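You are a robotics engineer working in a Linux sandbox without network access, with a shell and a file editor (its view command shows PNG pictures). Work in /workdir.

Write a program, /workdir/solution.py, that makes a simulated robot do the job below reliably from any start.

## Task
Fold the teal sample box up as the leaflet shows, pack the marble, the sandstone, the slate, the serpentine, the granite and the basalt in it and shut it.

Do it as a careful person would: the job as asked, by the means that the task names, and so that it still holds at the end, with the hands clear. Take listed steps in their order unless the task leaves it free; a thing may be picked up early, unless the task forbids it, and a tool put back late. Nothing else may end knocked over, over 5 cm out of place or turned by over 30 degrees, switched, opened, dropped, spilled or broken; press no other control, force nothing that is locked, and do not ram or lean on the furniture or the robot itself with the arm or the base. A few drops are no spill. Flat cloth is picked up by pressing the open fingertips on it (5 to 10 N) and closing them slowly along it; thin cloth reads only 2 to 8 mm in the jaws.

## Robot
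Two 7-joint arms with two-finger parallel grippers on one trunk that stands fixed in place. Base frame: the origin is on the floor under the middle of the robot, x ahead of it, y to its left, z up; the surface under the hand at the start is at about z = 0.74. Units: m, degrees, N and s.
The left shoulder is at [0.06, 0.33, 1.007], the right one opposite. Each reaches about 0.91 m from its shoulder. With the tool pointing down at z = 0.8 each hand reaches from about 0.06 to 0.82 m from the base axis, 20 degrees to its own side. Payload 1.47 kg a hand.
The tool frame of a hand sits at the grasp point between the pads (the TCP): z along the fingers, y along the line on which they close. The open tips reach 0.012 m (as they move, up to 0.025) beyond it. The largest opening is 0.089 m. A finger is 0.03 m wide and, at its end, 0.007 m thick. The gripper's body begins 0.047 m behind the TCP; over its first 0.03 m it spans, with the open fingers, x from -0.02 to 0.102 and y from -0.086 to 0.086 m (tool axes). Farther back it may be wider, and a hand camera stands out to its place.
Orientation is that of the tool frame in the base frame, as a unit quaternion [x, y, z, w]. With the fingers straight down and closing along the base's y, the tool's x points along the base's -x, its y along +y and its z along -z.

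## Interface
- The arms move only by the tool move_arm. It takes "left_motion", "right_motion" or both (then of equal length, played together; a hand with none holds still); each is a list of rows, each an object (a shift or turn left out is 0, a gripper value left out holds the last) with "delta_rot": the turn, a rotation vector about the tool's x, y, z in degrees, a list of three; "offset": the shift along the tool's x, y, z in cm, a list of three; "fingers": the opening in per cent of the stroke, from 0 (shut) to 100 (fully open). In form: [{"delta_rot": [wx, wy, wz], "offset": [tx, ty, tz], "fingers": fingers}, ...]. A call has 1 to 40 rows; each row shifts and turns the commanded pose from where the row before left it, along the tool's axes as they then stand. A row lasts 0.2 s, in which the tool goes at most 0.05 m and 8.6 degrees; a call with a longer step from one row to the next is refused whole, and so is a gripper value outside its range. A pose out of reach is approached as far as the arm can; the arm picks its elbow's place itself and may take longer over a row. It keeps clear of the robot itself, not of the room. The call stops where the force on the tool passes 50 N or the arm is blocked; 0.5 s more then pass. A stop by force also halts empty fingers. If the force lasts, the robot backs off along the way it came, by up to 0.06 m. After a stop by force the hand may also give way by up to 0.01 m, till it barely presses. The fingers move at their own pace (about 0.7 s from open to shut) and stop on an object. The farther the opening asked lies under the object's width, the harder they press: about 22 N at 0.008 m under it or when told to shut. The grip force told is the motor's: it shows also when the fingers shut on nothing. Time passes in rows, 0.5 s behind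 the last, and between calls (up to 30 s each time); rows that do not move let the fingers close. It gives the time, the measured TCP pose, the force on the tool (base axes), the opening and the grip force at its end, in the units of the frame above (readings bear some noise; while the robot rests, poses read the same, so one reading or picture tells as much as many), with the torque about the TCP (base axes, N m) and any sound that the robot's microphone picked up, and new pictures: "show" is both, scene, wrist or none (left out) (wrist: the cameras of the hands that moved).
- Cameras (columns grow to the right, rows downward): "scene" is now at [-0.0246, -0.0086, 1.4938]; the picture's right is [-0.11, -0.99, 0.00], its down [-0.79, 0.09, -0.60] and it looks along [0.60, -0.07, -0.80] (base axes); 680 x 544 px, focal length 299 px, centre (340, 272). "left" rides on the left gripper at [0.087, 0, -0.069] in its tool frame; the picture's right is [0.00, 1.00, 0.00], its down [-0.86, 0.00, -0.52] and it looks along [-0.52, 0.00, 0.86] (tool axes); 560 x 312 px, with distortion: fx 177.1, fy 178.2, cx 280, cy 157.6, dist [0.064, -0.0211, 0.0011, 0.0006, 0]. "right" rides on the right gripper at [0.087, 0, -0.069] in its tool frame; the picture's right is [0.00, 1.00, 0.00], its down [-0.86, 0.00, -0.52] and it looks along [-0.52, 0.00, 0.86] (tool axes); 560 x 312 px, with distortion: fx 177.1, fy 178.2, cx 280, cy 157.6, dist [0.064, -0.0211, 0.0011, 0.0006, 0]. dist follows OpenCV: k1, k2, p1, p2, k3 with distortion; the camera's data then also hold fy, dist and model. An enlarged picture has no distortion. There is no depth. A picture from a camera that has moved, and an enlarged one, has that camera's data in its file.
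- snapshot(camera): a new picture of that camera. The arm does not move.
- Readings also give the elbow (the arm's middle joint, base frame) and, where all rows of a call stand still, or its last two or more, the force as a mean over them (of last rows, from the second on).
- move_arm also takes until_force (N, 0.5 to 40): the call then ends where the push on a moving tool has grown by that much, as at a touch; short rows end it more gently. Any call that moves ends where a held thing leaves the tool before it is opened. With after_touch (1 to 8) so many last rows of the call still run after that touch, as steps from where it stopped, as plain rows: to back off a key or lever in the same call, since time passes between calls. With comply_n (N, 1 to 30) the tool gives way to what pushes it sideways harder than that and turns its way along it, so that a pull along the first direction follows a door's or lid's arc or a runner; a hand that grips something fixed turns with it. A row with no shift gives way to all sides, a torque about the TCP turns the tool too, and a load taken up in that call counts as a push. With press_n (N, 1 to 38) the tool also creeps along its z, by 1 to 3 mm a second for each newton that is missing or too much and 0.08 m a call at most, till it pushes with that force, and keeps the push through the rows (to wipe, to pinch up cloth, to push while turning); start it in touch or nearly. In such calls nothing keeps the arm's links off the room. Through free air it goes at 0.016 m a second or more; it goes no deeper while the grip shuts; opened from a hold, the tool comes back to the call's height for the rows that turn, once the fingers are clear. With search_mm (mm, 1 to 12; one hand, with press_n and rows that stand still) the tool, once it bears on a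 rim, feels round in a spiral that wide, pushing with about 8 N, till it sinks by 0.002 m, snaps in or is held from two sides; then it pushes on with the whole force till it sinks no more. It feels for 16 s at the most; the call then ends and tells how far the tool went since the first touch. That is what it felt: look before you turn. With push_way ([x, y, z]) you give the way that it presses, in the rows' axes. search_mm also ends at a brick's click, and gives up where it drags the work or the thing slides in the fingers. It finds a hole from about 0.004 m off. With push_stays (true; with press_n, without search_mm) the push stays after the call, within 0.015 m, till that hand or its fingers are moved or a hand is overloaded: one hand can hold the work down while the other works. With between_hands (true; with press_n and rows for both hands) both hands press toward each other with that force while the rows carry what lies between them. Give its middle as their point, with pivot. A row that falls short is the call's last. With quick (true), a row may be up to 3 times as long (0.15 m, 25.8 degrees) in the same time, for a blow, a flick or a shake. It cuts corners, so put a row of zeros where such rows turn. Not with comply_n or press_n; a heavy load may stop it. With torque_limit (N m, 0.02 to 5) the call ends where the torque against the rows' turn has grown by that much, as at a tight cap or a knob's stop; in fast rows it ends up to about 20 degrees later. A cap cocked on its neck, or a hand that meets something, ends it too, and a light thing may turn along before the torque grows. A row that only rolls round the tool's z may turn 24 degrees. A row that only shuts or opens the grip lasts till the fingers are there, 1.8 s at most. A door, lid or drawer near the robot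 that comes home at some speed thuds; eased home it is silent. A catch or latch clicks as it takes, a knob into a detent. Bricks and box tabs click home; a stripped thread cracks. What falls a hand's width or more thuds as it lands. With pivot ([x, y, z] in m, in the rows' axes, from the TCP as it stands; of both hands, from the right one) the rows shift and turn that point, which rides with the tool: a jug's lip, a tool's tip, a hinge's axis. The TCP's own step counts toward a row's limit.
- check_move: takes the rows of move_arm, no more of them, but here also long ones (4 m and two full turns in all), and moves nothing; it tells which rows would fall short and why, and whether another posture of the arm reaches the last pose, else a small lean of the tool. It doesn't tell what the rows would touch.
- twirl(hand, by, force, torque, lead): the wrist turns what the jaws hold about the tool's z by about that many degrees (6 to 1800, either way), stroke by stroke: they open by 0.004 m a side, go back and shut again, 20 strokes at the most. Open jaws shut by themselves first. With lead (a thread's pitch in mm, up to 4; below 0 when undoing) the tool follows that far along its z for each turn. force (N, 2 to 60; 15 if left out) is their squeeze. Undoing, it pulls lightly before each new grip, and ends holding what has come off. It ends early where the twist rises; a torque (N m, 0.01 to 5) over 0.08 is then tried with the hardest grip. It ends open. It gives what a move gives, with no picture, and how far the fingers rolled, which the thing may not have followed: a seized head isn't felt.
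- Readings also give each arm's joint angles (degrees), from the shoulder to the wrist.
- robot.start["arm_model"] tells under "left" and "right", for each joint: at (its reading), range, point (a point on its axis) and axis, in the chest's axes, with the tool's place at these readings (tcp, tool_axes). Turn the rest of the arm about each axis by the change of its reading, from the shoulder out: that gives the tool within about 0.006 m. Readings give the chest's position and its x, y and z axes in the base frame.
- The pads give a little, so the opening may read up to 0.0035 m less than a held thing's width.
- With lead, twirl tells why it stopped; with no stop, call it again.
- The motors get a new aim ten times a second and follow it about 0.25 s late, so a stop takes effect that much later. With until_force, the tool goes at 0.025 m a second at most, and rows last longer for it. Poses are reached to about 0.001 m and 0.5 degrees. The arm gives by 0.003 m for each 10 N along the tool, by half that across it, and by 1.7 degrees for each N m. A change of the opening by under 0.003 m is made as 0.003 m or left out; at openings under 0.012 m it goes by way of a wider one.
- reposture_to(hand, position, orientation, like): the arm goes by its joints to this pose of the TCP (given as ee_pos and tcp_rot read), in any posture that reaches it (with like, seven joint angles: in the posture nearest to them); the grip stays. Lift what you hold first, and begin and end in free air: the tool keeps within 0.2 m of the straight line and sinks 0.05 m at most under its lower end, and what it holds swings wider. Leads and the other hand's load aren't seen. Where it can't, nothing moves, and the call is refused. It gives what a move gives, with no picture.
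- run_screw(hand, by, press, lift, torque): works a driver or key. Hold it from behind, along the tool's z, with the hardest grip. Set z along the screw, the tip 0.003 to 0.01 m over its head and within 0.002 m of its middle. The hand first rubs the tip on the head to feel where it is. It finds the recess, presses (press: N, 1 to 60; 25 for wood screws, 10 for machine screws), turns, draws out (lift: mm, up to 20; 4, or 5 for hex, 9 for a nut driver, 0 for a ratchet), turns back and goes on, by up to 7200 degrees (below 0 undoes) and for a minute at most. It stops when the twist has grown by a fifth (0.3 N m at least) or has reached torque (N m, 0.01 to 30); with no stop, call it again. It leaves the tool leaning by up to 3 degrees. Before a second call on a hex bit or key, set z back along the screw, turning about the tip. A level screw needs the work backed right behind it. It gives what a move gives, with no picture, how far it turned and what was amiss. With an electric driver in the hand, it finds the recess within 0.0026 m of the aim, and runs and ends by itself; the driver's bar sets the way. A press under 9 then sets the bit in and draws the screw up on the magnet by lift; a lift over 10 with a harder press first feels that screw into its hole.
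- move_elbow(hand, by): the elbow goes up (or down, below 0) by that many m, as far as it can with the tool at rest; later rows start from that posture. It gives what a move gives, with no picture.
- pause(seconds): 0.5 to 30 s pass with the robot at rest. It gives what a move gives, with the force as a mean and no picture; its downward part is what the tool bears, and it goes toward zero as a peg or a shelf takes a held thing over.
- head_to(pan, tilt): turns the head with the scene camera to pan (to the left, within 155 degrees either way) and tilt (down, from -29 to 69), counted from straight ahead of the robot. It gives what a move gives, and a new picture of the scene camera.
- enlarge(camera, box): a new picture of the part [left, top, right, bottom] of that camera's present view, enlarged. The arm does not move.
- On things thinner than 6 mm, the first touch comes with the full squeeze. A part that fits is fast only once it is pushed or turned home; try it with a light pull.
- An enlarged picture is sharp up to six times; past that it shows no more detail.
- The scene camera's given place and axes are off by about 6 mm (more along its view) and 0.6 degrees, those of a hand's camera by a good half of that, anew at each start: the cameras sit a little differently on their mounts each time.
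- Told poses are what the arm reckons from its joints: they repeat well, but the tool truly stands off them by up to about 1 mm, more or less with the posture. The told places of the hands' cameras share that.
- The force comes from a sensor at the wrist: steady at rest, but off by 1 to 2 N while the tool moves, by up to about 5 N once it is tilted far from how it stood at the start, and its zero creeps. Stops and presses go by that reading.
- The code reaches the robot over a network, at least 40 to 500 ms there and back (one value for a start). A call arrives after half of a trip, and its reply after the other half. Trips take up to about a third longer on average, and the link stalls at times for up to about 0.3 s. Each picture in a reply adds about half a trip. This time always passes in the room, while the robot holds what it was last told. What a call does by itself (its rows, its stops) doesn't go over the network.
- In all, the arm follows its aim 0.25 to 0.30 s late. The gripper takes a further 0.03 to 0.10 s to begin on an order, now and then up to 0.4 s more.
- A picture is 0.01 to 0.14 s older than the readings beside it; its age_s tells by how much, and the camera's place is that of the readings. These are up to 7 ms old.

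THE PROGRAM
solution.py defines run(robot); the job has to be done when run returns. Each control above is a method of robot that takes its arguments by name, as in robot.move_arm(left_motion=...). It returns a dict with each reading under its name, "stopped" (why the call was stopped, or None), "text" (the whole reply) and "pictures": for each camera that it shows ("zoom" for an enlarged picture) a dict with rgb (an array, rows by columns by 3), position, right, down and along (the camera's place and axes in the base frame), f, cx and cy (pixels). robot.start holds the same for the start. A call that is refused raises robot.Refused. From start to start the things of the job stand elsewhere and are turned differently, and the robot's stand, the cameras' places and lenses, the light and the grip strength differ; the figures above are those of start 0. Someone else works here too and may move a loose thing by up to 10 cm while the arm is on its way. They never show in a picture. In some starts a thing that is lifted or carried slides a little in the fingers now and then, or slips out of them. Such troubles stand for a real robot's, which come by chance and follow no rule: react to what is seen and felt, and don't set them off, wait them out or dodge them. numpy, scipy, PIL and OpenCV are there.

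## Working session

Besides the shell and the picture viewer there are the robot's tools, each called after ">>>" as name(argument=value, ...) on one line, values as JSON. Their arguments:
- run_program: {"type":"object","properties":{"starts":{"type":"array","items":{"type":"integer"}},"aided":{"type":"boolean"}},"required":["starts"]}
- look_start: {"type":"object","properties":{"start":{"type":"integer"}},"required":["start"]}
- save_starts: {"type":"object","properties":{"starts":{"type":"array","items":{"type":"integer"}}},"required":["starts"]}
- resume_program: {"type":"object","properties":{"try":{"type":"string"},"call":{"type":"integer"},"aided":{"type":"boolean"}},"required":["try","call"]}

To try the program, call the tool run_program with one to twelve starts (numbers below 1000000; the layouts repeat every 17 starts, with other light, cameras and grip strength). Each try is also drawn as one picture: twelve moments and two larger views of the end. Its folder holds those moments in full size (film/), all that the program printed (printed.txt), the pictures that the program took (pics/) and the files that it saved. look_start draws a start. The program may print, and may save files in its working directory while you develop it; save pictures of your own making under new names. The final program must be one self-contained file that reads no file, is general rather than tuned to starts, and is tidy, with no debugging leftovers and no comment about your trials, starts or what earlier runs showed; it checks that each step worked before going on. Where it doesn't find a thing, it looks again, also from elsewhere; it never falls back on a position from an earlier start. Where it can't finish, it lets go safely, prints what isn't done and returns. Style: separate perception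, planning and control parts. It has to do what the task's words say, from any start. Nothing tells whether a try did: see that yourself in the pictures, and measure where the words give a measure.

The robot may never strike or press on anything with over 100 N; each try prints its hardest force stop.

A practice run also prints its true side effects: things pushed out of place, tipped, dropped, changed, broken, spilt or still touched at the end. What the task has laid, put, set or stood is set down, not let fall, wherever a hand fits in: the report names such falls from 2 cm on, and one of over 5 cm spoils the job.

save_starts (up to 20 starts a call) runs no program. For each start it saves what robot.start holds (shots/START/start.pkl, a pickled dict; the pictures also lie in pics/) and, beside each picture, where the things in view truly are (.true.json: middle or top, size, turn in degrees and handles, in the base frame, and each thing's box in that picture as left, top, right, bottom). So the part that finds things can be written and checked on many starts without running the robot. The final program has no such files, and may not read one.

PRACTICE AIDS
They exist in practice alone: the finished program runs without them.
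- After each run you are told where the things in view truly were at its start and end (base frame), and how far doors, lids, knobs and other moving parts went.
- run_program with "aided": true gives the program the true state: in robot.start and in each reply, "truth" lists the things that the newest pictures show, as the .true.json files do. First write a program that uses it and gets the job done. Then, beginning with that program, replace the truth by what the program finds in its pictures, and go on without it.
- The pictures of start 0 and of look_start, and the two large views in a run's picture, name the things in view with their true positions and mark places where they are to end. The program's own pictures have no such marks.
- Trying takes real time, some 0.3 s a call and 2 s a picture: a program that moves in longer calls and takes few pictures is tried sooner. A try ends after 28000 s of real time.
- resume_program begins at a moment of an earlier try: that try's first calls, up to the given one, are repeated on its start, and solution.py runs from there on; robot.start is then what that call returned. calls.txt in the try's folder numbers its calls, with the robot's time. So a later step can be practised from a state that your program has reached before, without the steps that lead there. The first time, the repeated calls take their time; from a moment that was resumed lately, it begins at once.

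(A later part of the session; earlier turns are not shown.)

```bash
cd /workdir; ls; wc -l src/*.py
```

```text
build.py
dev
pics
runs
shots
solution.py
src
src_058
start0
v
  164 src/a_geometry.py
  219 src/b_see.py
  368 src/c_see2.py
  515 src/d_plan.py
  169 src/e_control.py
  442 src/f_job.py
 1877 total
```

```bash
cd /workdir; cat src/a_geometry.py src/b_see.py
```

```text
"""Fold the teal sample box as the leaflet shows, pack the six stones in it and shut it.

Parts: geometry, perception, planning, control and the job itself. Lengths are in mm and angles in degrees.
The box frame has u toward the lid, v to the left and w up from the table.
"""
import itertools
import re
from collections import namedtuple
from contextlib import suppress

import cv2
import numpy as np
from scipy.optimize import linear_sum_assignment
from scipy.spatial import KDTree
from scipy.spatial.transform import Rotation

# ======================================================================================================================
# Geometry
# ======================================================================================================================

LEFT, RIGHT = 1, -1
FRONT, BACK = -1, 1
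HAND = {LEFT: "left", RIGHT: "right"}
END = {FRONT: "front", BACK: "back"}
UP = np.array([0.0, 0.0, 1.0])
TABLE_Z = 740.0

CARD, TABS = 3.0, 2
SIDE_HINGE, WALL_HINGE, WING_HINGE = 111.5, 66.5, 107.0
EAR_HINGE = {FRONT: -64.0, BACK: 63.2}
WALL, LID, SIDE_EDGE = 51.0, 123.0, 162.7

STONES = ("marble", "sandstone", "slate", "serpentine", "granite", "basalt")
STONE_SIZE, ON_SIDE = np.array([55.0, 40.0, 20.0]), np.array([55.0, 20.0, 40.0])
LABEL_SIZE, LABEL_OFFSET = (51.0, 13.5), 10.5

Panel = namedtuple("Panel", "parent hinge outward outline")


class Trouble(Exception):
    """A step cannot be finished."""


def sin(angle):
    return np.sin(np.radians(angle))


def cos(angle):
    return np.cos(np.radians(angle))


def unit(vector):
    vector = np.asarray(vector, float)
    return vector / np.linalg.norm(vector, axis=-1, keepdims=True)


def turn(axis, angle):
    """The rotation matrix for an angle about an axis."""
    return cv2.Rodrigues(np.radians(angle) * np.asarray(axis, float))[0]


def angle_between(first, second):
    return np.degrees(np.arccos(np.clip((np.trace(first.T @ second) - 1) / 2, -1, 1)))


def wrap(angle, period=360.0):
    return (angle + period / 2) % period - period / 2


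def blank_panels():
    """The panels of the flat blank, each after the one that it hangs on."""

    def both_halves(half):
        return np.array(half + [(u, -v) for u, v in reversed(half)], float)

    panels = {
        "floor": Panel(None, (0, 0), (1, 0), both_halves([(-66.5, 111.5), (66.5, 111.5)])),
        "front wall": Panel("floor", (-66.5, 0), (-1, 0), both_halves([(-117.5, 113), (-66.5, 113)])),
        "wall top": Panel("front wall", (-117.5, 0), (-1, 0), both_halves([(-124.5, 109.1), (-117.5, 109.1)])),
        "inner wall": Panel("wall top", (-124.5, 0), (-1, 0), both_halves(
            [(-173.5, 45), (-176.5, 46.5), (-176.5, 78.5), (-173.5, 80), (-173.5, 106.1), (-124.5, 109)])),
        "back wall": Panel("floor", (66.5, 0), (1, 0), both_halves([(66.5, 111.6), (117.5, 111.6)])),
        "lid": Panel("back wall", (117.5, 0), (1, 0), both_halves([(117.5, 107.7), (240.5, 107.7)])),
        "tuck flap": Panel("lid", (240.5, 0), (1, 0), both_halves([(240.5, 102.2), (283.1, 90.5)])),
    }
    ear = np.array([(0, 115.3), (0, 160.8), (38.5, 160.8), (58.7, 151), (58.7, 115.3)])
    side = np.array([(EAR_HINGE[FRONT], SIDE_HINGE), (EAR_HINGE[FRONT], SIDE_EDGE), (EAR_HINGE[BACK], SIDE_EDGE),
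                     (EAR_HINGE[BACK], SIDE_HINGE)])
    wing = np.array([(123.9, 107), (124.8, 113), (128.8, 120.5), (137.6, 130.2), (152.3, 140.5), (170.5, 150.1),
                     (217.3, 150.1), (234.1, 107)])
    for s, hand in HAND.items():
        panels[hand + " side"] = Panel("floor", (0, s * SIDE_HINGE), (0, s), side * (1, s))
        for e, end in END.items():
            panels[f"{hand} {end} ear"] = Panel(hand + " side", (EAR_HINGE[e], 0), (e, 0), ear * (e, s) + (EAR_HINGE[e], 0))
        panels[hand + " wing"] = Panel("lid", (0, s * WING_HINGE), (0, s), wing * (1, s))
    return panels


PANELS = blank_panels()
FLAPS = ("tuck flap", "left wing", "right wing")


class Frame:
    """A place on the table, turned about the vertical."""

    def __init__(self, origin, yaw):
        self.origin = np.array(origin, float)
        self.yaw = float(yaw)
        self.axes = turn(UP, yaw)

    def point(self, *local):
        return self.origin + self.axes @ local

    def local(self, point):
        return (point - self.origin) @ self.axes


class Box(Frame):
    """Where the box stands and how far each of its panels is folded up."""

    def __init__(self, origin, yaw, folds=None):
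        super().__init__(origin, yaw)
        self.folds = dict.fromkeys(PANELS, 0.0) | (folds or {})

    def but(self, origin=None, yaw=None, folds=None):
        return Box(self.origin if origin is None else origin, self.yaw if yaw is None else yaw,
                   self.folds | (folds or {}))

    def gape(self):
        """The angle by which the lid stands open."""
        return 180 - self.folds["back wall"] - self.folds["lid"]

    def placements(self):
        """For each panel, the rotation and shift that take its points from the flat blank to the base frame."""
        placed = {None: (self.axes, self.origin)}
        for name, panel in PANELS.items():
            axes, shift = placed[panel.parent]
            fold = turn((panel.outward[1], -panel.outward[0], 0), self.folds[name])
            hinge = np.array([*panel.hinge, CARD / 2])
            placed[name] = (axes @ fold, shift + axes @ (hinge - fold @ hinge))
        return (np.array([placed[name][0] for name in PANELS]), np.array([placed[name][1] for name in PANELS]))

    def corners(self, names=PANELS):
        """The corners of these panels, in the base frame."""
        return np.vstack([np.column_stack([panel.outline, np.full(len(panel.outline), CARD / 2)]) @ axes.T + shift
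                          for (name, panel), axes, shift in zip(PANELS.items(), *self.placements()) if name in names])


class Stone(Frame):
    """A block by the middle of its foot; its size is along its own x, y and z."""

    def __init__(self, origin, yaw, size=STONE_SIZE):
        super().__init__(origin, yaw)
        self.size = np.array(size, float)

    def but(self, origin, yaw):
        return Stone(origin, yaw, self.size)

    def seen_from(self, frame):
        return self.but(frame.local(self.origin), self.yaw - frame.yaw)

    def put_in(self, frame):
        return self.but(frame.point(*self.origin), self.yaw + frame.yaw)


# ======================================================================================================================
# Perception
# ======================================================================================================================

# The stones' colours, as logarithms of red, green and blue relative to the paper of their labels.
STONE_COLOURS = {"marble": (-0.13, -0.16, -0.2), "sandstone": (-0.21, -0.4, -0.78), "slate": (-1.3, -1.33, -1.33),
                 "serpentine": (-0.69, -0.51, -0.68), "granite": (-0.32, -0.63, -0.74), "basalt": (-0.76, -0.79, -0.78)}

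Sighting = namedtuple("Sighting", "stone score colour paper")


def sample(image, pixels):
    """The image's values at these (column, row) places, in the places' shape."""
    flat = np.clip(pixels.reshape(-1, 2), -9, 9999).astype(np.float32)
    rows = np.resize(flat, (len(flat) // 1024 + 1, 1024, 2)) if len(flat) else np.zeros((1, 1, 2), np.float32)
    values = cv2.remap(image, rows, None, cv2.INTER_LINEAR, borderMode=cv2.BORDER_REPLICATE)
    return values.reshape(-1, *image.shape[2:])[:len(flat)].reshape(pixels.shape[:-1] + image.shape[2:])


class View:
    """A picture with its camera. The mount is how far the camera sits off its told place: a shift and a turn."""

    def __init__(self, picture, camera, mount):
        self.camera = camera
        self.rgb = np.asarray(picture["rgb"], np.float32)
        self.size = np.array(self.rgb.shape[1::-1])
        self.told_place = np.array(picture["position"]) * 1000
        told = np.column_stack([picture["right"], picture["down"], picture["along"]])
        self.told_axes = Rotation.from_matrix(told).as_matrix()
        self.focal = np.array([picture["f"], picture.get("fy", picture["f"])])
        self.centre = np.array([picture["cx"], picture["cy"]]) - 0.5
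        self.dist = np.array(picture.get("dist", np.zeros(5)), float)
        self.set_mount(mount)
        red, green, blue = cv2.split(cv2.GaussianBlur(self.rgb, (0, 0), 0.7))
        self.tealness = green - 0.9 * red
        self.teal = np.clip((np.minimum(green, 1.1 * blue) - red) / (green + 15) * 5 - 0.6, 0, 1)

    def set_mount(self, mount):
        self.place = self.told_place + self.told_axes @ mount[:3]
        self.axes = self.told_axes @ turn(mount[3:], 1)

    def project(self, points):
        local = (points - self.place) @ self.axes
        x, y = np.moveaxis(local[..., :2] / np.maximum(local[..., 2:], 1), -1, 0)
        if self.dist.any():
            k1, k2, p1, p2, k3 = self.dist
            r2 = np.minimum(x * x + y * y, 3.5)
            gain = 1 + r2 * (k1 + r2 * (k2 + r2 * k3))
            x, y = (x * gain + 2 * p1 * x * y + p2 * (r2 + 2 * x * x), y * gain + p1 * (r2 + 2 * y * y) + 2 * p2 * x * y)
        return np.stack([x, y], -1) * self.focal + self.centre

    def rays(self, pixels):
        flat = (pixels - self.centre) / self.focal
        if self.dist.any():
            flat = cv2.undistortPoints(flat.reshape(-1, 1, 2), np.eye(3), self.dist).reshape(-1, 2)
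        return np.column_stack([flat, np.ones(len(flat))]) @ self.axes.T

    def on_level(self, pixels, height):
        rays = self.rays(pixels)
        return self.place + rays * ((height - self.place[2]) / np.minimum(rays[:, 2:], -0.05))

    def shows(self, pixels, margin=4):
        return np.all((pixels > margin) & (pixels < self.size - 1 - margin), axis=-1)


class CardModel:
    """Tells what a camera sees of a box: which panel a ray meets, and where teal faces end."""

    SCALE, CORNER = 4, np.array([-190.0, -175.0])

    def __init__(self):
        self.chart = np.full((490 * self.SCALE, 350 * self.SCALE), -1, np.int8)
        points, along, outward, owner = [], [], [], []
        for index, panel in enumerate(PANELS.values()):
            outline = panel.outline
            cells = ((outline - self.CORNER) * self.SCALE - 0.5)[:, ::-1]
            cv2.fillPoly(self.chart, [np.round(cells * 16).astype(np.int32)], index, shift=4)
            sense = np.sign(cv2.contourArea(outline.astype(np.float32), True))
            for first, second in zip(outline, np.roll(outline, -1, axis=0)):
                length = np.linalg.norm(second - first)
                way = (second - first) / length
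                for run in np.linspace(2, length - 2, int(length / 5)):
                    points.append(first + run * way)
                    along.append([*way, 0])
                    outward.append([sense * way[1], -sense * way[0], 0])
                    owner.append(index)
        self.points, self.along, self.outward, self.owner = map(np.array, (points, along, outward, owner))
        self.cut = self.panel_at(self.points + self.outward[:, :2]) < 0

    def panel_at(self, flat):
        cells = np.clip((flat - self.CORNER) * self.SCALE, 0, np.array(self.chart.shape) - 1).astype(int)
        return self.chart[cells[..., 0], cells[..., 1]]

    def cast(self, placements, eye, rays):
        """For each ray, the panel that it meets first (-1 for none), whether on a face, and how far out."""
        axes, shifts = placements
        eyes = np.einsum("pij,pi->pj", axes, eye - shifts)[:, None]
        ways = rays @ axes
        rise = np.where(np.abs(ways[..., 2]) < 1e-6, 1e-6, ways[..., 2])
        near, far = np.sort([-eyes[..., 2] / rise, (CARD - eyes[..., 2]) / rise], axis=0)
        own = np.arange(len(axes))[:, None]
        face, through = (self.panel_at(eyes[..., :2] + depth[..., None] * ways[..., :2]) == own for depth in (near, far))
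        depths = np.where(face, near, np.where(through, (near + far) / 2, np.inf))
        first, each = depths.argmin(0), np.arange(len(rays))
        return np.where(np.isfinite(depths[first, each]), first, -1), face[first, each], depths[first, each]

    def place(self, placements, chosen, heights):
        axes, shifts = (part[self.owner[chosen]] for part in placements)
        return np.einsum("nij,nj->ni", axes, np.column_stack([self.points[chosen], heights])) + shifts

    def outline(self, box, view, panels=None):
        """The visible points where a teal face ends: which, on what face, their pixels and their outward normals."""
        placements = box.placements()
        chosen = np.arange(len(self.points))
        if panels is not None:
            chosen = chosen[np.isin(self.owner, [list(PANELS).index(name) for name in panels])]
        axes, shifts = (part[self.owner[chosen]] for part in placements)
        heights = np.where(np.einsum("ni,ni->n", axes[..., 2], view.place - shifts) > 0, CARD, 0)
        points = self.place(placements, chosen, heights)
        pixels = view.project(points)
        along, outward = (view.project(points + np.einsum("nij,nj->ni", axes, way[chosen])) - pixels
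                          for way in (self.along, self.outward))
        normals = unit(along[:, ::-1] * (1, -1) + 1e-9)
        normals *= np.where(np.sum(normals * outward, 1) > 0, 1, -1)[:, None]
        inner, inner_face, _ = self.cast(placements, view.place, view.rays(pixels - 2.5 * normals))
        outer, outer_face, _ = self.cast(placements, view.place, view.rays(pixels + 1.8 * normals))
        ends = (outer < 0) | (self.cut[chosen] & ~outer_face & (outer == self.owner[chosen]))
        seen = view.shows(pixels) & (inner == self.owner[chosen]) & inner_face & ends
        return chosen[seen], heights[seen], pixels[seen], normals[seen]


MODEL = CardModel()


def find_edges(view, pixels, normals, reach):
    """Where teal ends along each normal, in pixels from the given place, and how clear that edge is (0 to 1)."""
    steps = np.arange(-reach - 1.5, reach + 1.75, 0.5)
    profile = sample(view.tealness, pixels[:, None] + steps[:, None] * normals[:, None])
    drop = (profile[:, :-4] - profile[:, 4:]) / (np.maximum(profile[:, :-4], 0) + 30)
    steep = profile[:, :-4] - profile[:, 4:]
    best = (steep[:, 1:-1] * (1 - 0.4 * np.abs(steps[3:-3]) / reach)).argmax(1) + 1
    before, peak, after = (steep[np.arange(len(best)), best + k] for k in (-1, 0, 1))
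    fine = np.clip((before - after) / np.minimum(2 * (before - 2 * peak + after), -1e-6), -1, 1)
    offsets = steps[2:-2][best] + 0.5 * fine
    behind = sample(view.teal, pixels + (offsets[:, None] - 2.5) * normals)
    return offsets, np.clip(drop[np.arange(len(best)), best] * 5 - 0.4, 0, 1) * np.minimum(2 * behind, 1)


def adjust(make, start, spread, views, reaches):
    """Moves the numbers from which make builds a box (and sets the views' mounts) till its outline fits the views."""
    values, spread = np.array(start, float), np.asarray(spread, float)
    for reach in reaches:
        box = make(values)
        matches = []
        for view in views:
            chosen, heights, pixels, normals = MODEL.outline(box, view)
            offsets, clear = find_edges(view, pixels, normals, reach)
            matches.append((view, chosen, heights, pixels + offsets[:, None] * normals, normals, clear))

        def misses(trial):
            placements = make(trial).placements()
            return np.concatenate([np.sum((view.project(MODEL.place(placements, chosen, heights)) - found) * normals, 1)
                                   for view, chosen, heights, found, normals, _ in matches])

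        miss = misses(values)
        slopes = np.column_stack([(misses(values + step) - miss) * 100 for step in np.diag(spread / 100)])
        clear, change = np.concatenate([match[-1] for match in matches]), np.zeros(len(values))
        for width in (reach, reach / 2, reach / 3):
            weights = clear / (1 + ((miss + slopes @ change) / width) ** 2) ** 2
            change = -np.linalg.solve(slopes.T * weights @ slopes + np.eye(len(values)),
                                      slopes.T @ (weights * miss) + (values - start) / spread)
        values += change * spread
    return make(values), values


def support(box, view, panels=None):
    """For each visible point of the box's outline, how well the view bears it out (0 to 1)."""
    _, _, pixels, normals = MODEL.outline(box, view, panels)
    offsets, clear = find_edges(view, pixels, normals, 3)
    return clear * np.exp(-(offsets / 2) ** 2)


def search_box(box, view, shifts, turns):
    """The place and turn, out of those given, at which the box covers the view's teal best."""
    _, _, pixels, normals = MODEL.outline(box, view)
    placements, every = box.placements(), max(1, len(pixels) // 120)
    pixels, normals = pixels[::every], normals[::every]
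    depths = MODEL.cast(placements, view.place, view.rays(pixels - 2.5 * normals))[2]
    margin = 9 * view.focal[0] / depths[:, None]
    rays = view.rays(np.vstack([pixels - margin * normals, pixels + margin * normals]))
    signs = np.where(MODEL.cast(placements, view.place, rays)[0] < 0, -1.0, 1.0)
    probes = box.local(view.place + rays * np.tile(depths, 2)[:, None])
    soft = cv2.GaussianBlur(view.teal, (0, 0), float(np.median(margin)) / 3)
    origins = box.origin + np.array([(x, y, 0) for x in shifts for y in shifts])
    scores = np.array([sample(soft, view.project(origins[:, None] + probes @ turn(UP, box.yaw + yaw).T)) @ signs
                       for yaw in turns])
    best_turn, best_origin = np.unravel_index(scores.argmax(), scores.shape)
    return box.but(origins[best_origin], box.yaw + turns[best_turn])


def calibrate(box, views, height_doubt):
    """Finds the flat blank and the cameras' mounts together, from views of it out of different poses."""
    cameras = sorted({view.camera for view in views})
    mount_spread = np.array([4, 4, 8, 0.4, 0.4, 0.4])
    pose_spread = np.repeat([0.5, 0.07], 3)

    def make(values):
        mounts, slips = np.split(values[4:].reshape(-1, 6), [len(cameras)])
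        for view, slip in zip(views, slips):
            view.set_mount(mounts[cameras.index(view.camera)] + slip)
        return box.but(values[:3], values[3])

    spread = np.concatenate([[30, 30, height_doubt, 5]] + [mount_spread * (1 if name == "scene" else 0.6) for name in cameras]
                            + [pose_spread * (0.01 if view.camera == "scene" else 1) for view in views])
    start = np.r_[box.origin, box.yaw, np.zeros(len(spread) - 4)]
    box, values = adjust(make, start, spread, views, (12, 8, 5, 3, 2, 2))
    return box, dict(zip(cameras, values[4:].reshape(-1, 6)))
```

```bash
cd /workdir; cat src/c_see2.py
```

```text
def hanging_on(name):
    """The panel and all that hang on it."""
    family = [name]
    for other, panel in PANELS.items():
        if panel.parent in family:
            family.append(other)
    return family


def search_fold(box, view, name, low, high):
    """The fold of one panel, within the range, that explains the view best."""
    family = hanging_on(name)
    radius = max(np.max((PANELS[other].outline - PANELS[name].hinge) @ PANELS[name].outward) for other in family)
    trials = [box.but(folds={name: fold}) for fold in np.arange(low, high + 1, min(3, np.degrees(4 / radius)))]
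    hull = view.project(np.vstack([trial.corners(family) for trial in trials]))
    first, last = np.maximum(hull.min(0), 0), np.minimum(hull.max(0), view.size - 1)
    pitch = max(4, np.sqrt(abs(np.prod(last - first)) / 1500))
    pixels = np.mgrid[first[0]:last[0]:pitch, first[1]:last[1]:pitch].reshape(2, -1).T
    rays, teal = view.rays(pixels), sample(view.teal, pixels) - 0.5

    def score(trial):
        covered = MODEL.cast(trial.placements(), view.place, rays)[0] >= 0
        surprise = abs(trial.folds[name] - box.folds[name]) / 8
        return teal[covered].sum() * pitch ** 2 / 40 + np.sum(support(trial, view) - 0.3) - surprise

    return max(trials, key=score)


def fit_box(box, view, moved):
    """The box as the view shows it, given how it last stood and the ranges of the folds that may have changed."""
    fits = []
    for shift, twist, step in ((0, 0, 1), (30, 10, 5), (160, 48, 10)):
        found = search_box(box, view, np.arange(-shift, shift + 1, step), np.arange(-twist, twist + 0.1, 0.4 * step))
        found = refine_box(found, [view], [], (10, 6, 3))
        for name in PANELS:
            if name in moved:
                found = search_fold(found, view, name, *moved[name])
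        fits.append(refine_box(found, [view], list(PANELS)[1:], (8, 5, 3, 2)))
        if np.mean(support(fits[-1], view)) > 0.7:
            break
    return max(fits, key=lambda fit: evidence(fit, view))


def evidence(box, view):
    """By how many points of its outline the view speaks more for the box than against it."""
    return np.sum(support(box, view) - 0.5)


def refine_box(box, views, names, reaches, doubt=2):
    """Fits the box's place and these folds to the views."""
    def make(values):
        return box.but([*values[:2], box.origin[2]], values[2], dict(zip(names, values[3:])))

    start = [*box.origin[:2], box.yaw, *(box.folds[name] for name in names)]
    return adjust(make, start, [10, 10, 3] + [doubt] * len(names), views, reaches)[0]


def silhouette(box, view):
    """The mask of the view's pixels that the box covers."""
    mask = np.zeros(view.teal.shape, np.uint8)
    for name in PANELS:
        cv2.fillConvexPoly(mask, cv2.convexHull(view.project(box.corners([name])).astype(np.int32)), 1)
    return mask


def stray_teal(box, before, now):
    """The area in mm² of teal that a view shows where neither the box nor the earlier, like view had any."""
    known = silhouette(box, now) | (before.teal > 0.3)
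    stray = (now.teal > 0.7) & (cv2.dilate(known, np.ones((9, 9), np.uint8)) == 0)
    stray = cv2.erode(stray.astype(np.uint8), np.ones((2, 2), np.uint8))
    return stray.sum() * (np.linalg.norm(box.origin - now.place) / now.focal[0]) ** 2


class TableMap:
    """A map of the table's top and of the leaflet on it, from a whole scene view of the flat blank."""

    CELL, CORNER, SHAPE = 4.0, np.array([100.0, -700.0]), (240, 350)

    def __init__(self, view, box):
        self.height = box.origin[2]
        self.cells = np.indices(self.SHAPE).transpose(1, 2, 0) * self.CELL + self.CORNER
        pixels = view.project(self.at_height(self.height))
        _, green, blue = cv2.split(sample(view.rgb, pixels))
        blank = self.hull(self.index(box.corners())[:, ::-1])
        around = cv2.dilate(blank, self.disc(100)) > blank
        yellow = (green - blue) / (green + 10)
        wood = (yellow > 0.65 * np.percentile(yellow[around], 70)) & (green > 0.7 * np.median(green[around]))
        wood = cv2.morphologyEx((wood & view.shows(pixels)).astype(np.uint8), cv2.MORPH_OPEN, self.disc(16))
        parts = cv2.connectedComponents(wood)[1]
        top = self.hull(np.argwhere(np.isin(parts, parts[around & (wood > 0)]))[:, ::-1])
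        near = (cv2.dilate(blank, self.disc(16)) == 0) & (cv2.dilate(top, self.disc(100)) > 0)
        teal = (sample(view.teal, pixels) > 0.2) & near
        drawings = cv2.morphologyEx(teal.astype(np.uint8), cv2.MORPH_OPEN, self.disc(12))
        self.leaflet = cv2.dilate(self.hull(np.argwhere(drawings)[:, ::-1]), np.ones((23, 23), np.uint8))
        self.room = cv2.distanceTransform(top & ~self.leaflet, cv2.DIST_L2, 5) * self.CELL

    def disc(self, radius):
        return cv2.getStructuringElement(cv2.MORPH_ELLIPSE, (2 * int(radius / self.CELL) + 1,) * 2)

    def hull(self, cells):
        mask = np.zeros(self.SHAPE, np.uint8)
        return cv2.fillConvexPoly(mask, cv2.convexHull(cells.astype(np.int32)), 1) if len(cells) else mask

    def at_height(self, height):
        return np.dstack([self.cells, np.full(self.SHAPE, height)])

    def index(self, points):
        return np.clip(np.round((points[..., :2] - self.CORNER) / self.CELL), 0, np.array(self.SHAPE) - 1).astype(int)

    def margin(self, points):
        """How far each point lies from the table's edges and from the leaflet."""
        index = self.index(np.asarray(points))
        return self.room[index[..., 0], index[..., 1]]

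    def leaflet_points(self):
        """Points round the leaflet, whose stand leans back."""
        rim = self.cells[self.leaflet > cv2.erode(self.leaflet, self.disc(4))][::4]
        return np.array([(x + 0.4 * w, y, self.height + w) for x, y in rim for w in range(0, 281, 20)]).reshape(-1, 3)


def stone_probes(size, step):
    """For each edge of a block's top, foot and label, pairs of points a step inside and outside it."""
    length, width, height = size
    rectangles = [(length, width, 0, height), (length, width, 0, 0), (*LABEL_SIZE, LABEL_OFFSET, height)]
    probes = []
    for long, short, offset, level in rectangles:
        for normal in np.array([(1, 0), (0, 1), (-1, 0), (0, -1)]):
            run = np.linspace(-0.42, 0.42, 7)[:, None] * normal[::-1]
            line = (normal / 2 + run) * (long, short) + (0, offset)
            probes.append([np.column_stack([line + side * step * normal, np.full(7, level)]) for side in (-1, 1)])
    return np.array(probes)


def search_stone(view, stone, shift, twist, step, labelled):
    """The place and turn, within a shift and a twist, at which a block's edges show best, with how well (0 to 1)."""
    scale = view.focal[0] / np.linalg.norm(stone.origin - view.place)
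    probe, pitch, yaw_pitch = step
    image = cv2.GaussianBlur(np.log(view.rgb + 25), (0, 0), max(0.5, 0.5 * probe * scale))
    probes, shifts = stone_probes(stone.size, probe), np.arange(-shift, shift + 0.1, pitch)
    origins = stone.origin + np.array([(x, y, 0) for x in shifts for y in shifts])
    best = (stone, -1)
    for yaw in stone.yaw + np.arange(-twist, twist + 0.1, yaw_pitch):
        trial = stone.but(stone.origin, yaw)
        eye = trial.local(view.place)
        facing = np.array([eye[0], eye[1], -eye[0], -eye[1]]) - np.tile(stone.size[:2] / 2, 2) > 0.12 * eye[2]
        colours = sample(image, view.project(origins[:, None, None, None] + probes @ trial.axes.T)).mean(3)
        steps = colours[:, :, 0] - colours[:, :, 1]
        contrast = np.where(np.arange(12) < 8, np.linalg.norm(steps, axis=-1), np.maximum(steps[..., 2] * 1.5, 0))
        weights = np.r_[np.ones(4), facing, np.array([0.3, 0.5, 0.3, 0.8]) * labelled]
        scores = contrast / (contrast + (0.25 if labelled else 0.1)) @ weights / weights.sum()
        if scores.max() > best[1]:
            best = (trial.but(origins[scores.argmax()], yaw), scores.max())
    return best


def fit_edges(view, guess, shift, twist, labelled):
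    """The block within a shift and a twist of the guess, by its edges from coarse to fine, and how well it shows."""
    stone = guess
    if shift:
        stone, _ = search_stone(view, stone, shift, twist, (2.5, 3, 8), labelled)
        stone, _ = search_stone(view, stone, 3, 6, (1.6, 1, 2), labelled)
    return search_stone(view, stone, 1.32, 2.8, (1.3, 0.33, 0.7), labelled)


def lettering(name):
    """A likeness of the name as it is printed on a label, a cell for each mm."""
    sheet = cv2.putText(np.zeros((120, 900), np.uint8), name.upper(), (10, 100), cv2.FONT_HERSHEY_SIMPLEX, 3, 255, 10)
    left, top, width, height = cv2.boundingRect(sheet)
    ink = cv2.resize(sheet[top:top + height, left:left + width], (min(440, 74 * len(name)), min(83, 550 // len(name))))
    rim = (np.array([120, 490]) - ink.shape) // 2
    label = cv2.GaussianBlur(np.pad(ink.astype(np.float32), np.column_stack([rim, rim])), (0, 0), 7)
    return -cv2.resize(label, (49, 12), interpolation=cv2.INTER_AREA)


LETTERINGS = [lettering(name) for name in STONES]


def search_label(view, stone, shift, twist):
    """The place and turn, within a shift and a twist, at which a stone's name shows best, with how well (up to 1)."""
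    grey = cv2.GaussianBlur(view.rgb[..., 1], (0, 0), 0.6 * view.focal[0] / np.linalg.norm(stone.origin - view.place))
    rows, columns = np.mgrid[-5.5 - shift:6 + shift, -24 - shift:24.5 + shift]
    top = np.dstack([-columns, rows + LABEL_OFFSET, np.full(rows.shape, stone.size[2])])
    best = (-1, stone)
    for yaw in stone.yaw + np.arange(-twist, twist + 1, 4):
        trial = stone.but(stone.origin, yaw)
        patch = sample(grey, view.project(trial.origin + top @ trial.axes.T))
        for letters in LETTERINGS:
            _, score, _, (column, row) = cv2.minMaxLoc(cv2.matchTemplate(patch, letters, cv2.TM_CCOEFF_NORMED))
            if score > best[0]:
                best = (score, trial.but(trial.point(shift - column, row - shift, 0), yaw))
    return best


def fit_stone(view, guess, shift, twist):
    """The stone, label up, within a shift and a twist of the guess, and how well it shows."""
    legible, stone = search_label(view, guess, shift, twist)
    if legible < 0.68:
        legible, stone = search_label(view, guess, 2 * shift, twist)
    stone, score = fit_edges(view, guess, shift, twist, True) if legible < 0.66 else fit_edges(view, stone, 0, 0, True)
    return stone, score + max(0, legible - 0.6)


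def top_pixels(view, stone, middle, half):
    """The pixels of a grid over a strip of the stone's top, given by its middle along y and its half size."""
    grid = np.mgrid[-1:1:15j, -1:1:7j].reshape(2, -1).T * half + (0, middle)
    return view.project(stone.origin + np.column_stack([grid, np.full(len(grid), stone.size[2])]) @ stone.axes.T)


def stone_colours(view, stone):
    """The logarithms of the colours of the stone's top and of its label's paper."""
    top = sample(view.rgb, top_pixels(view, stone, -9, (22, 7))).mean(0)
    paper = np.percentile(sample(view.rgb, top_pixels(view, stone, LABEL_OFFSET, (21, 5))), 80, axis=0)
    return np.log(top + 5), np.log(paper + 5)


def fit_bare(view, guess, shift, twist):
    """The stone within a shift and a twist of the guess, whichever face is up, and how well it shows."""
    stone, score = fit_edges(view, guess, shift, twist, False)
    card = np.mean(sample(view.teal, top_pixels(view, stone, 0, stone.size[:2] / 2 - 2)) > 0.7)
    return stone, score - max(0, card - 0.15)


def spot_stones(view, table, box):
    """The sightings of stones that lie label up on the table around the box."""
    top = table.at_height(table.height + STONE_SIZE[2])
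    pixels = view.project(top)
    grey = np.log(view.rgb[..., 1] + 25)
    busy = np.hypot(cv2.Sobel(grey, -1, 1, 0), cv2.Sobel(grey, -1, 0, 1))
    busy = np.clip(busy - 0.3, 0, 1) * (cv2.dilate(silhouette(box, view), np.ones((11, 11), np.uint8)) == 0)
    busy = sample(cv2.GaussianBlur(busy, (0, 0), 2), pixels) * (table.room > 0) * view.shows(pixels)
    busy = cv2.GaussianBlur(busy, (0, 0), 11 / table.CELL)
    peaks = (busy == cv2.dilate(busy, table.disc(28))) & (busy > 0.04) & view.shows(pixels, 25) & (table.room > 10)
    places = top[peaks][np.argsort(-busy[peaks])] - STONE_SIZE[2] * UP
    fits = [fit_stone(view, Stone(place, 0), 20, 180) for place in places[:9]]
    return [Sighting(stone, score, *stone_colours(view, stone)) for stone, score in fits if score > 0.45]


def changed_places(before, now, table):
    """The places on the table where something of a stone's size has come or gone, the largest first."""
    pixels = now.project(table.at_height(table.height + 14))
    change = np.log(sample(now.rgb, pixels) + 25) - np.log(sample(before.rgb, pixels) + 25)
    change = np.linalg.norm(cv2.GaussianBlur(change - np.median(change, axis=(0, 1)), (0, 0), 0.8), axis=2)
    changed = ((change > 0.07) & (table.room > 0) & now.shows(pixels)).astype(np.uint8)
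    changed = cv2.morphologyEx(cv2.morphologyEx(changed, cv2.MORPH_CLOSE, table.disc(4)), cv2.MORPH_OPEN, table.disc(8))
    count, parts = cv2.connectedComponents(changed)
    blobs = sorted((table.at_height(table.height)[parts == part] for part in range(1, count)), key=len, reverse=True)
    return [blob.mean(0) for blob in blobs[:12]]


def spot_stray(view, place, table, box, known):
    """A stone other than the known ones: at the place, however it lies, or label up anywhere in view; else None."""
    ground = place + CARD * UP * np.all(np.abs(box.local(place)[:2]) < (WALL_HINGE, SIDE_HINGE))
    fits = []
    for level, size in ((0, STONE_SIZE), (0, ON_SIDE), (10, STONE_SIZE), (20, STONE_SIZE)):
        stone, score = fit_bare(view, Stone(ground + level * UP, 0, size), 21, 90)
        fits.append((stone, score - 0.03 * (level > 0)))
    fits += [sighting[:2] for sighting in spot_stones(view, table, box) if sighting.score > 0.7]
    fits = [fit for fit in fits if all(np.linalg.norm(fit[0].origin - stone.origin) > 18 for stone in known)]
    stone, score = max(fits, key=lambda fit: fit[1], default=(None, 0))
    return stone if score > 0.52 else None


def name_stones(sightings, white, names):
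    """Tells by their colours which of the sightings are these stones."""
    distinct = []
    for sighting in sorted(sightings, key=lambda one: -one.score):
        if all(np.linalg.norm(sighting.stone.origin - other.stone.origin) > 30 for other in distinct):
            distinct.append(sighting)
    costs = np.array([[np.linalg.norm(one.colour - white - STONE_COLOURS[name]) + 2 * max(0, 0.55 - one.score)
                       for one in distinct] for name in names]).reshape(len(names), -1)
    return {names[row]: distinct[column].stone for row, column in zip(*linear_sum_assignment(np.minimum(costs, 0.5)))
            if costs[row, column] < 0.35}


class Eyes:
    """Takes pictures and keeps what has been learnt about the cameras."""

    def __init__(self, robot):
        self.robot = robot
        self.mounts = {name: np.zeros(6) for name in ("scene", *HAND.values())}
        self.scene = self.window = self.last_look = self.white = None

    def snapshot(self, camera):
        view = View(self.robot.snapshot(camera=camera)["pictures"][camera], camera, self.mounts[camera])
        if camera == "scene":
            self.scene = view
        return view

    def enlarge(self, window):
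        return View(self.robot.enlarge(camera="scene", box=window)["pictures"]["zoom"], "scene", self.mounts["scene"])

    def window_on(self, points, least=0.25):
        """A part of the scene picture that holds these points and has at least that share of its width."""
        pixels, size = self.scene.project(np.atleast_2d(points)), self.scene.size
        span = size * np.clip(np.max((np.ptp(pixels, axis=0) + 16) / size), least, 1)
        corner = np.clip((pixels.min(0) + pixels.max(0) - span) / 2, 0, size - span)
        return [int(value) for value in (*corner, *(corner + span))]

    def look_at(self, guesses, moved):
        """The box after a step that may have changed these folds. The likelier guess comes first."""
        for least in (0.25, 0.4, 0.6):
            if least > 0.5:
                self.face(guesses[0].origin)
            self.window = self.window_on(np.vstack([guess.corners() for guess in guesses]), least)
            view = self.last_look = self.enlarge(self.window)
            fits = [fit_box(guess, view, moved) for guess in guesses]
            found = fits[np.argmax([evidence(fit, view) - 5 * rank for rank, fit in enumerate(fits)])]
            if np.mean(support(found, view)) > 0.55:
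                return found
        raise Trouble("the box does not look as it should")

    def look_at_lid(self, s, box):
        """The box with its lid as a hand's camera sees it from the side, where a gap shows best."""
        view = self.snapshot(HAND[s])
        return refine_box(search_fold(box, view, "lid", 30, 96), [view], ["lid"], (4, 3, 2), 6)

    def flaps_are_in(self, box):
        """Whether the last look shows no flap sticking out from under the shut lid."""
        box = box.but(folds=dict.fromkeys(FLAPS, 88))
        return all(search_fold(box, self.last_look, name, 0, 90).folds[name] > 50 for name in FLAPS)

    def face(self, place):
        x, y, z = place - self.scene.place
        self.robot.head_to(pan=float(np.degrees(np.arctan2(y, x))),
                           tilt=float(min(68, np.degrees(np.arctan2(-z, np.hypot(x, y))))))
        self.snapshot("scene")

    def box_has_moved(self, box):
        return stray_teal(box, self.last_look, self.enlarge(self.window)) > 300

    def find_blank(self):
        """The flat blank, looked for with the head as it stands and then turned."""
        for head in (None, (0, 55), (25, 50), (-25, 50)):
            if head:
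                self.robot.head_to(pan=head[0], tilt=head[1])
            guess = search_box(Box((530, 0, TABLE_Z), 0), self.snapshot("scene"), np.arange(-270, 271, 10.0),
                               np.arange(-60, 61, 4.0))
            self.window = self.window_on(guess.corners() + (guess.corners() - guess.origin) * (0.1, 0.1, 0))
            self.last_look = self.enlarge(self.window)
            found, _ = calibrate(guess, [self.last_look], 3)
            if np.mean(support(found, self.last_look)) > 0.7:
                return found
        raise Trouble("the flat box is not to be seen")

    def find_stones(self, names, table, box):
        """Those of the stones that can be seen on the table."""
        sightings, found = [], {}
        for x, y in ((560, 300), (560, -290), (760, -200), (760, 250), (400, 400), (400, -400), (400, 0), (700, -500),
                     (650, 500)):
            sightings += spot_stones(self.enlarge(self.window_on([x, y, table.height], 0.28)), table, box)
            if sightings:
                best = sorted(sightings, key=lambda one: -one.score)[:3]
                white = np.median([one.paper for one in best], axis=0) if self.white is None else self.white
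                found = name_stones(sightings, white, names)
                if len(found) == len(names):
                    self.white = white
                    break
        return found

    def check_stone(self, s, guess):
        """The stone near the guess as a hand's camera sees it, or None."""
        view = self.snapshot(HAND[s])
        fits = [fit_stone(view, guess.but(guess.origin, guess.yaw + half_turn), 6, 8) for half_turn in (0, 180)]
        stone, score = max(fits, key=lambda fit: fit[1])
        if score < 0.6 or guess.size[2] > STONE_SIZE[2]:
            stone, score = fit_bare(view, guess, 9, 16)
        return guess.but(stone.origin, guess.yaw + wrap(stone.yaw - guess.yaw, 180)) if score > 0.5 else None
```

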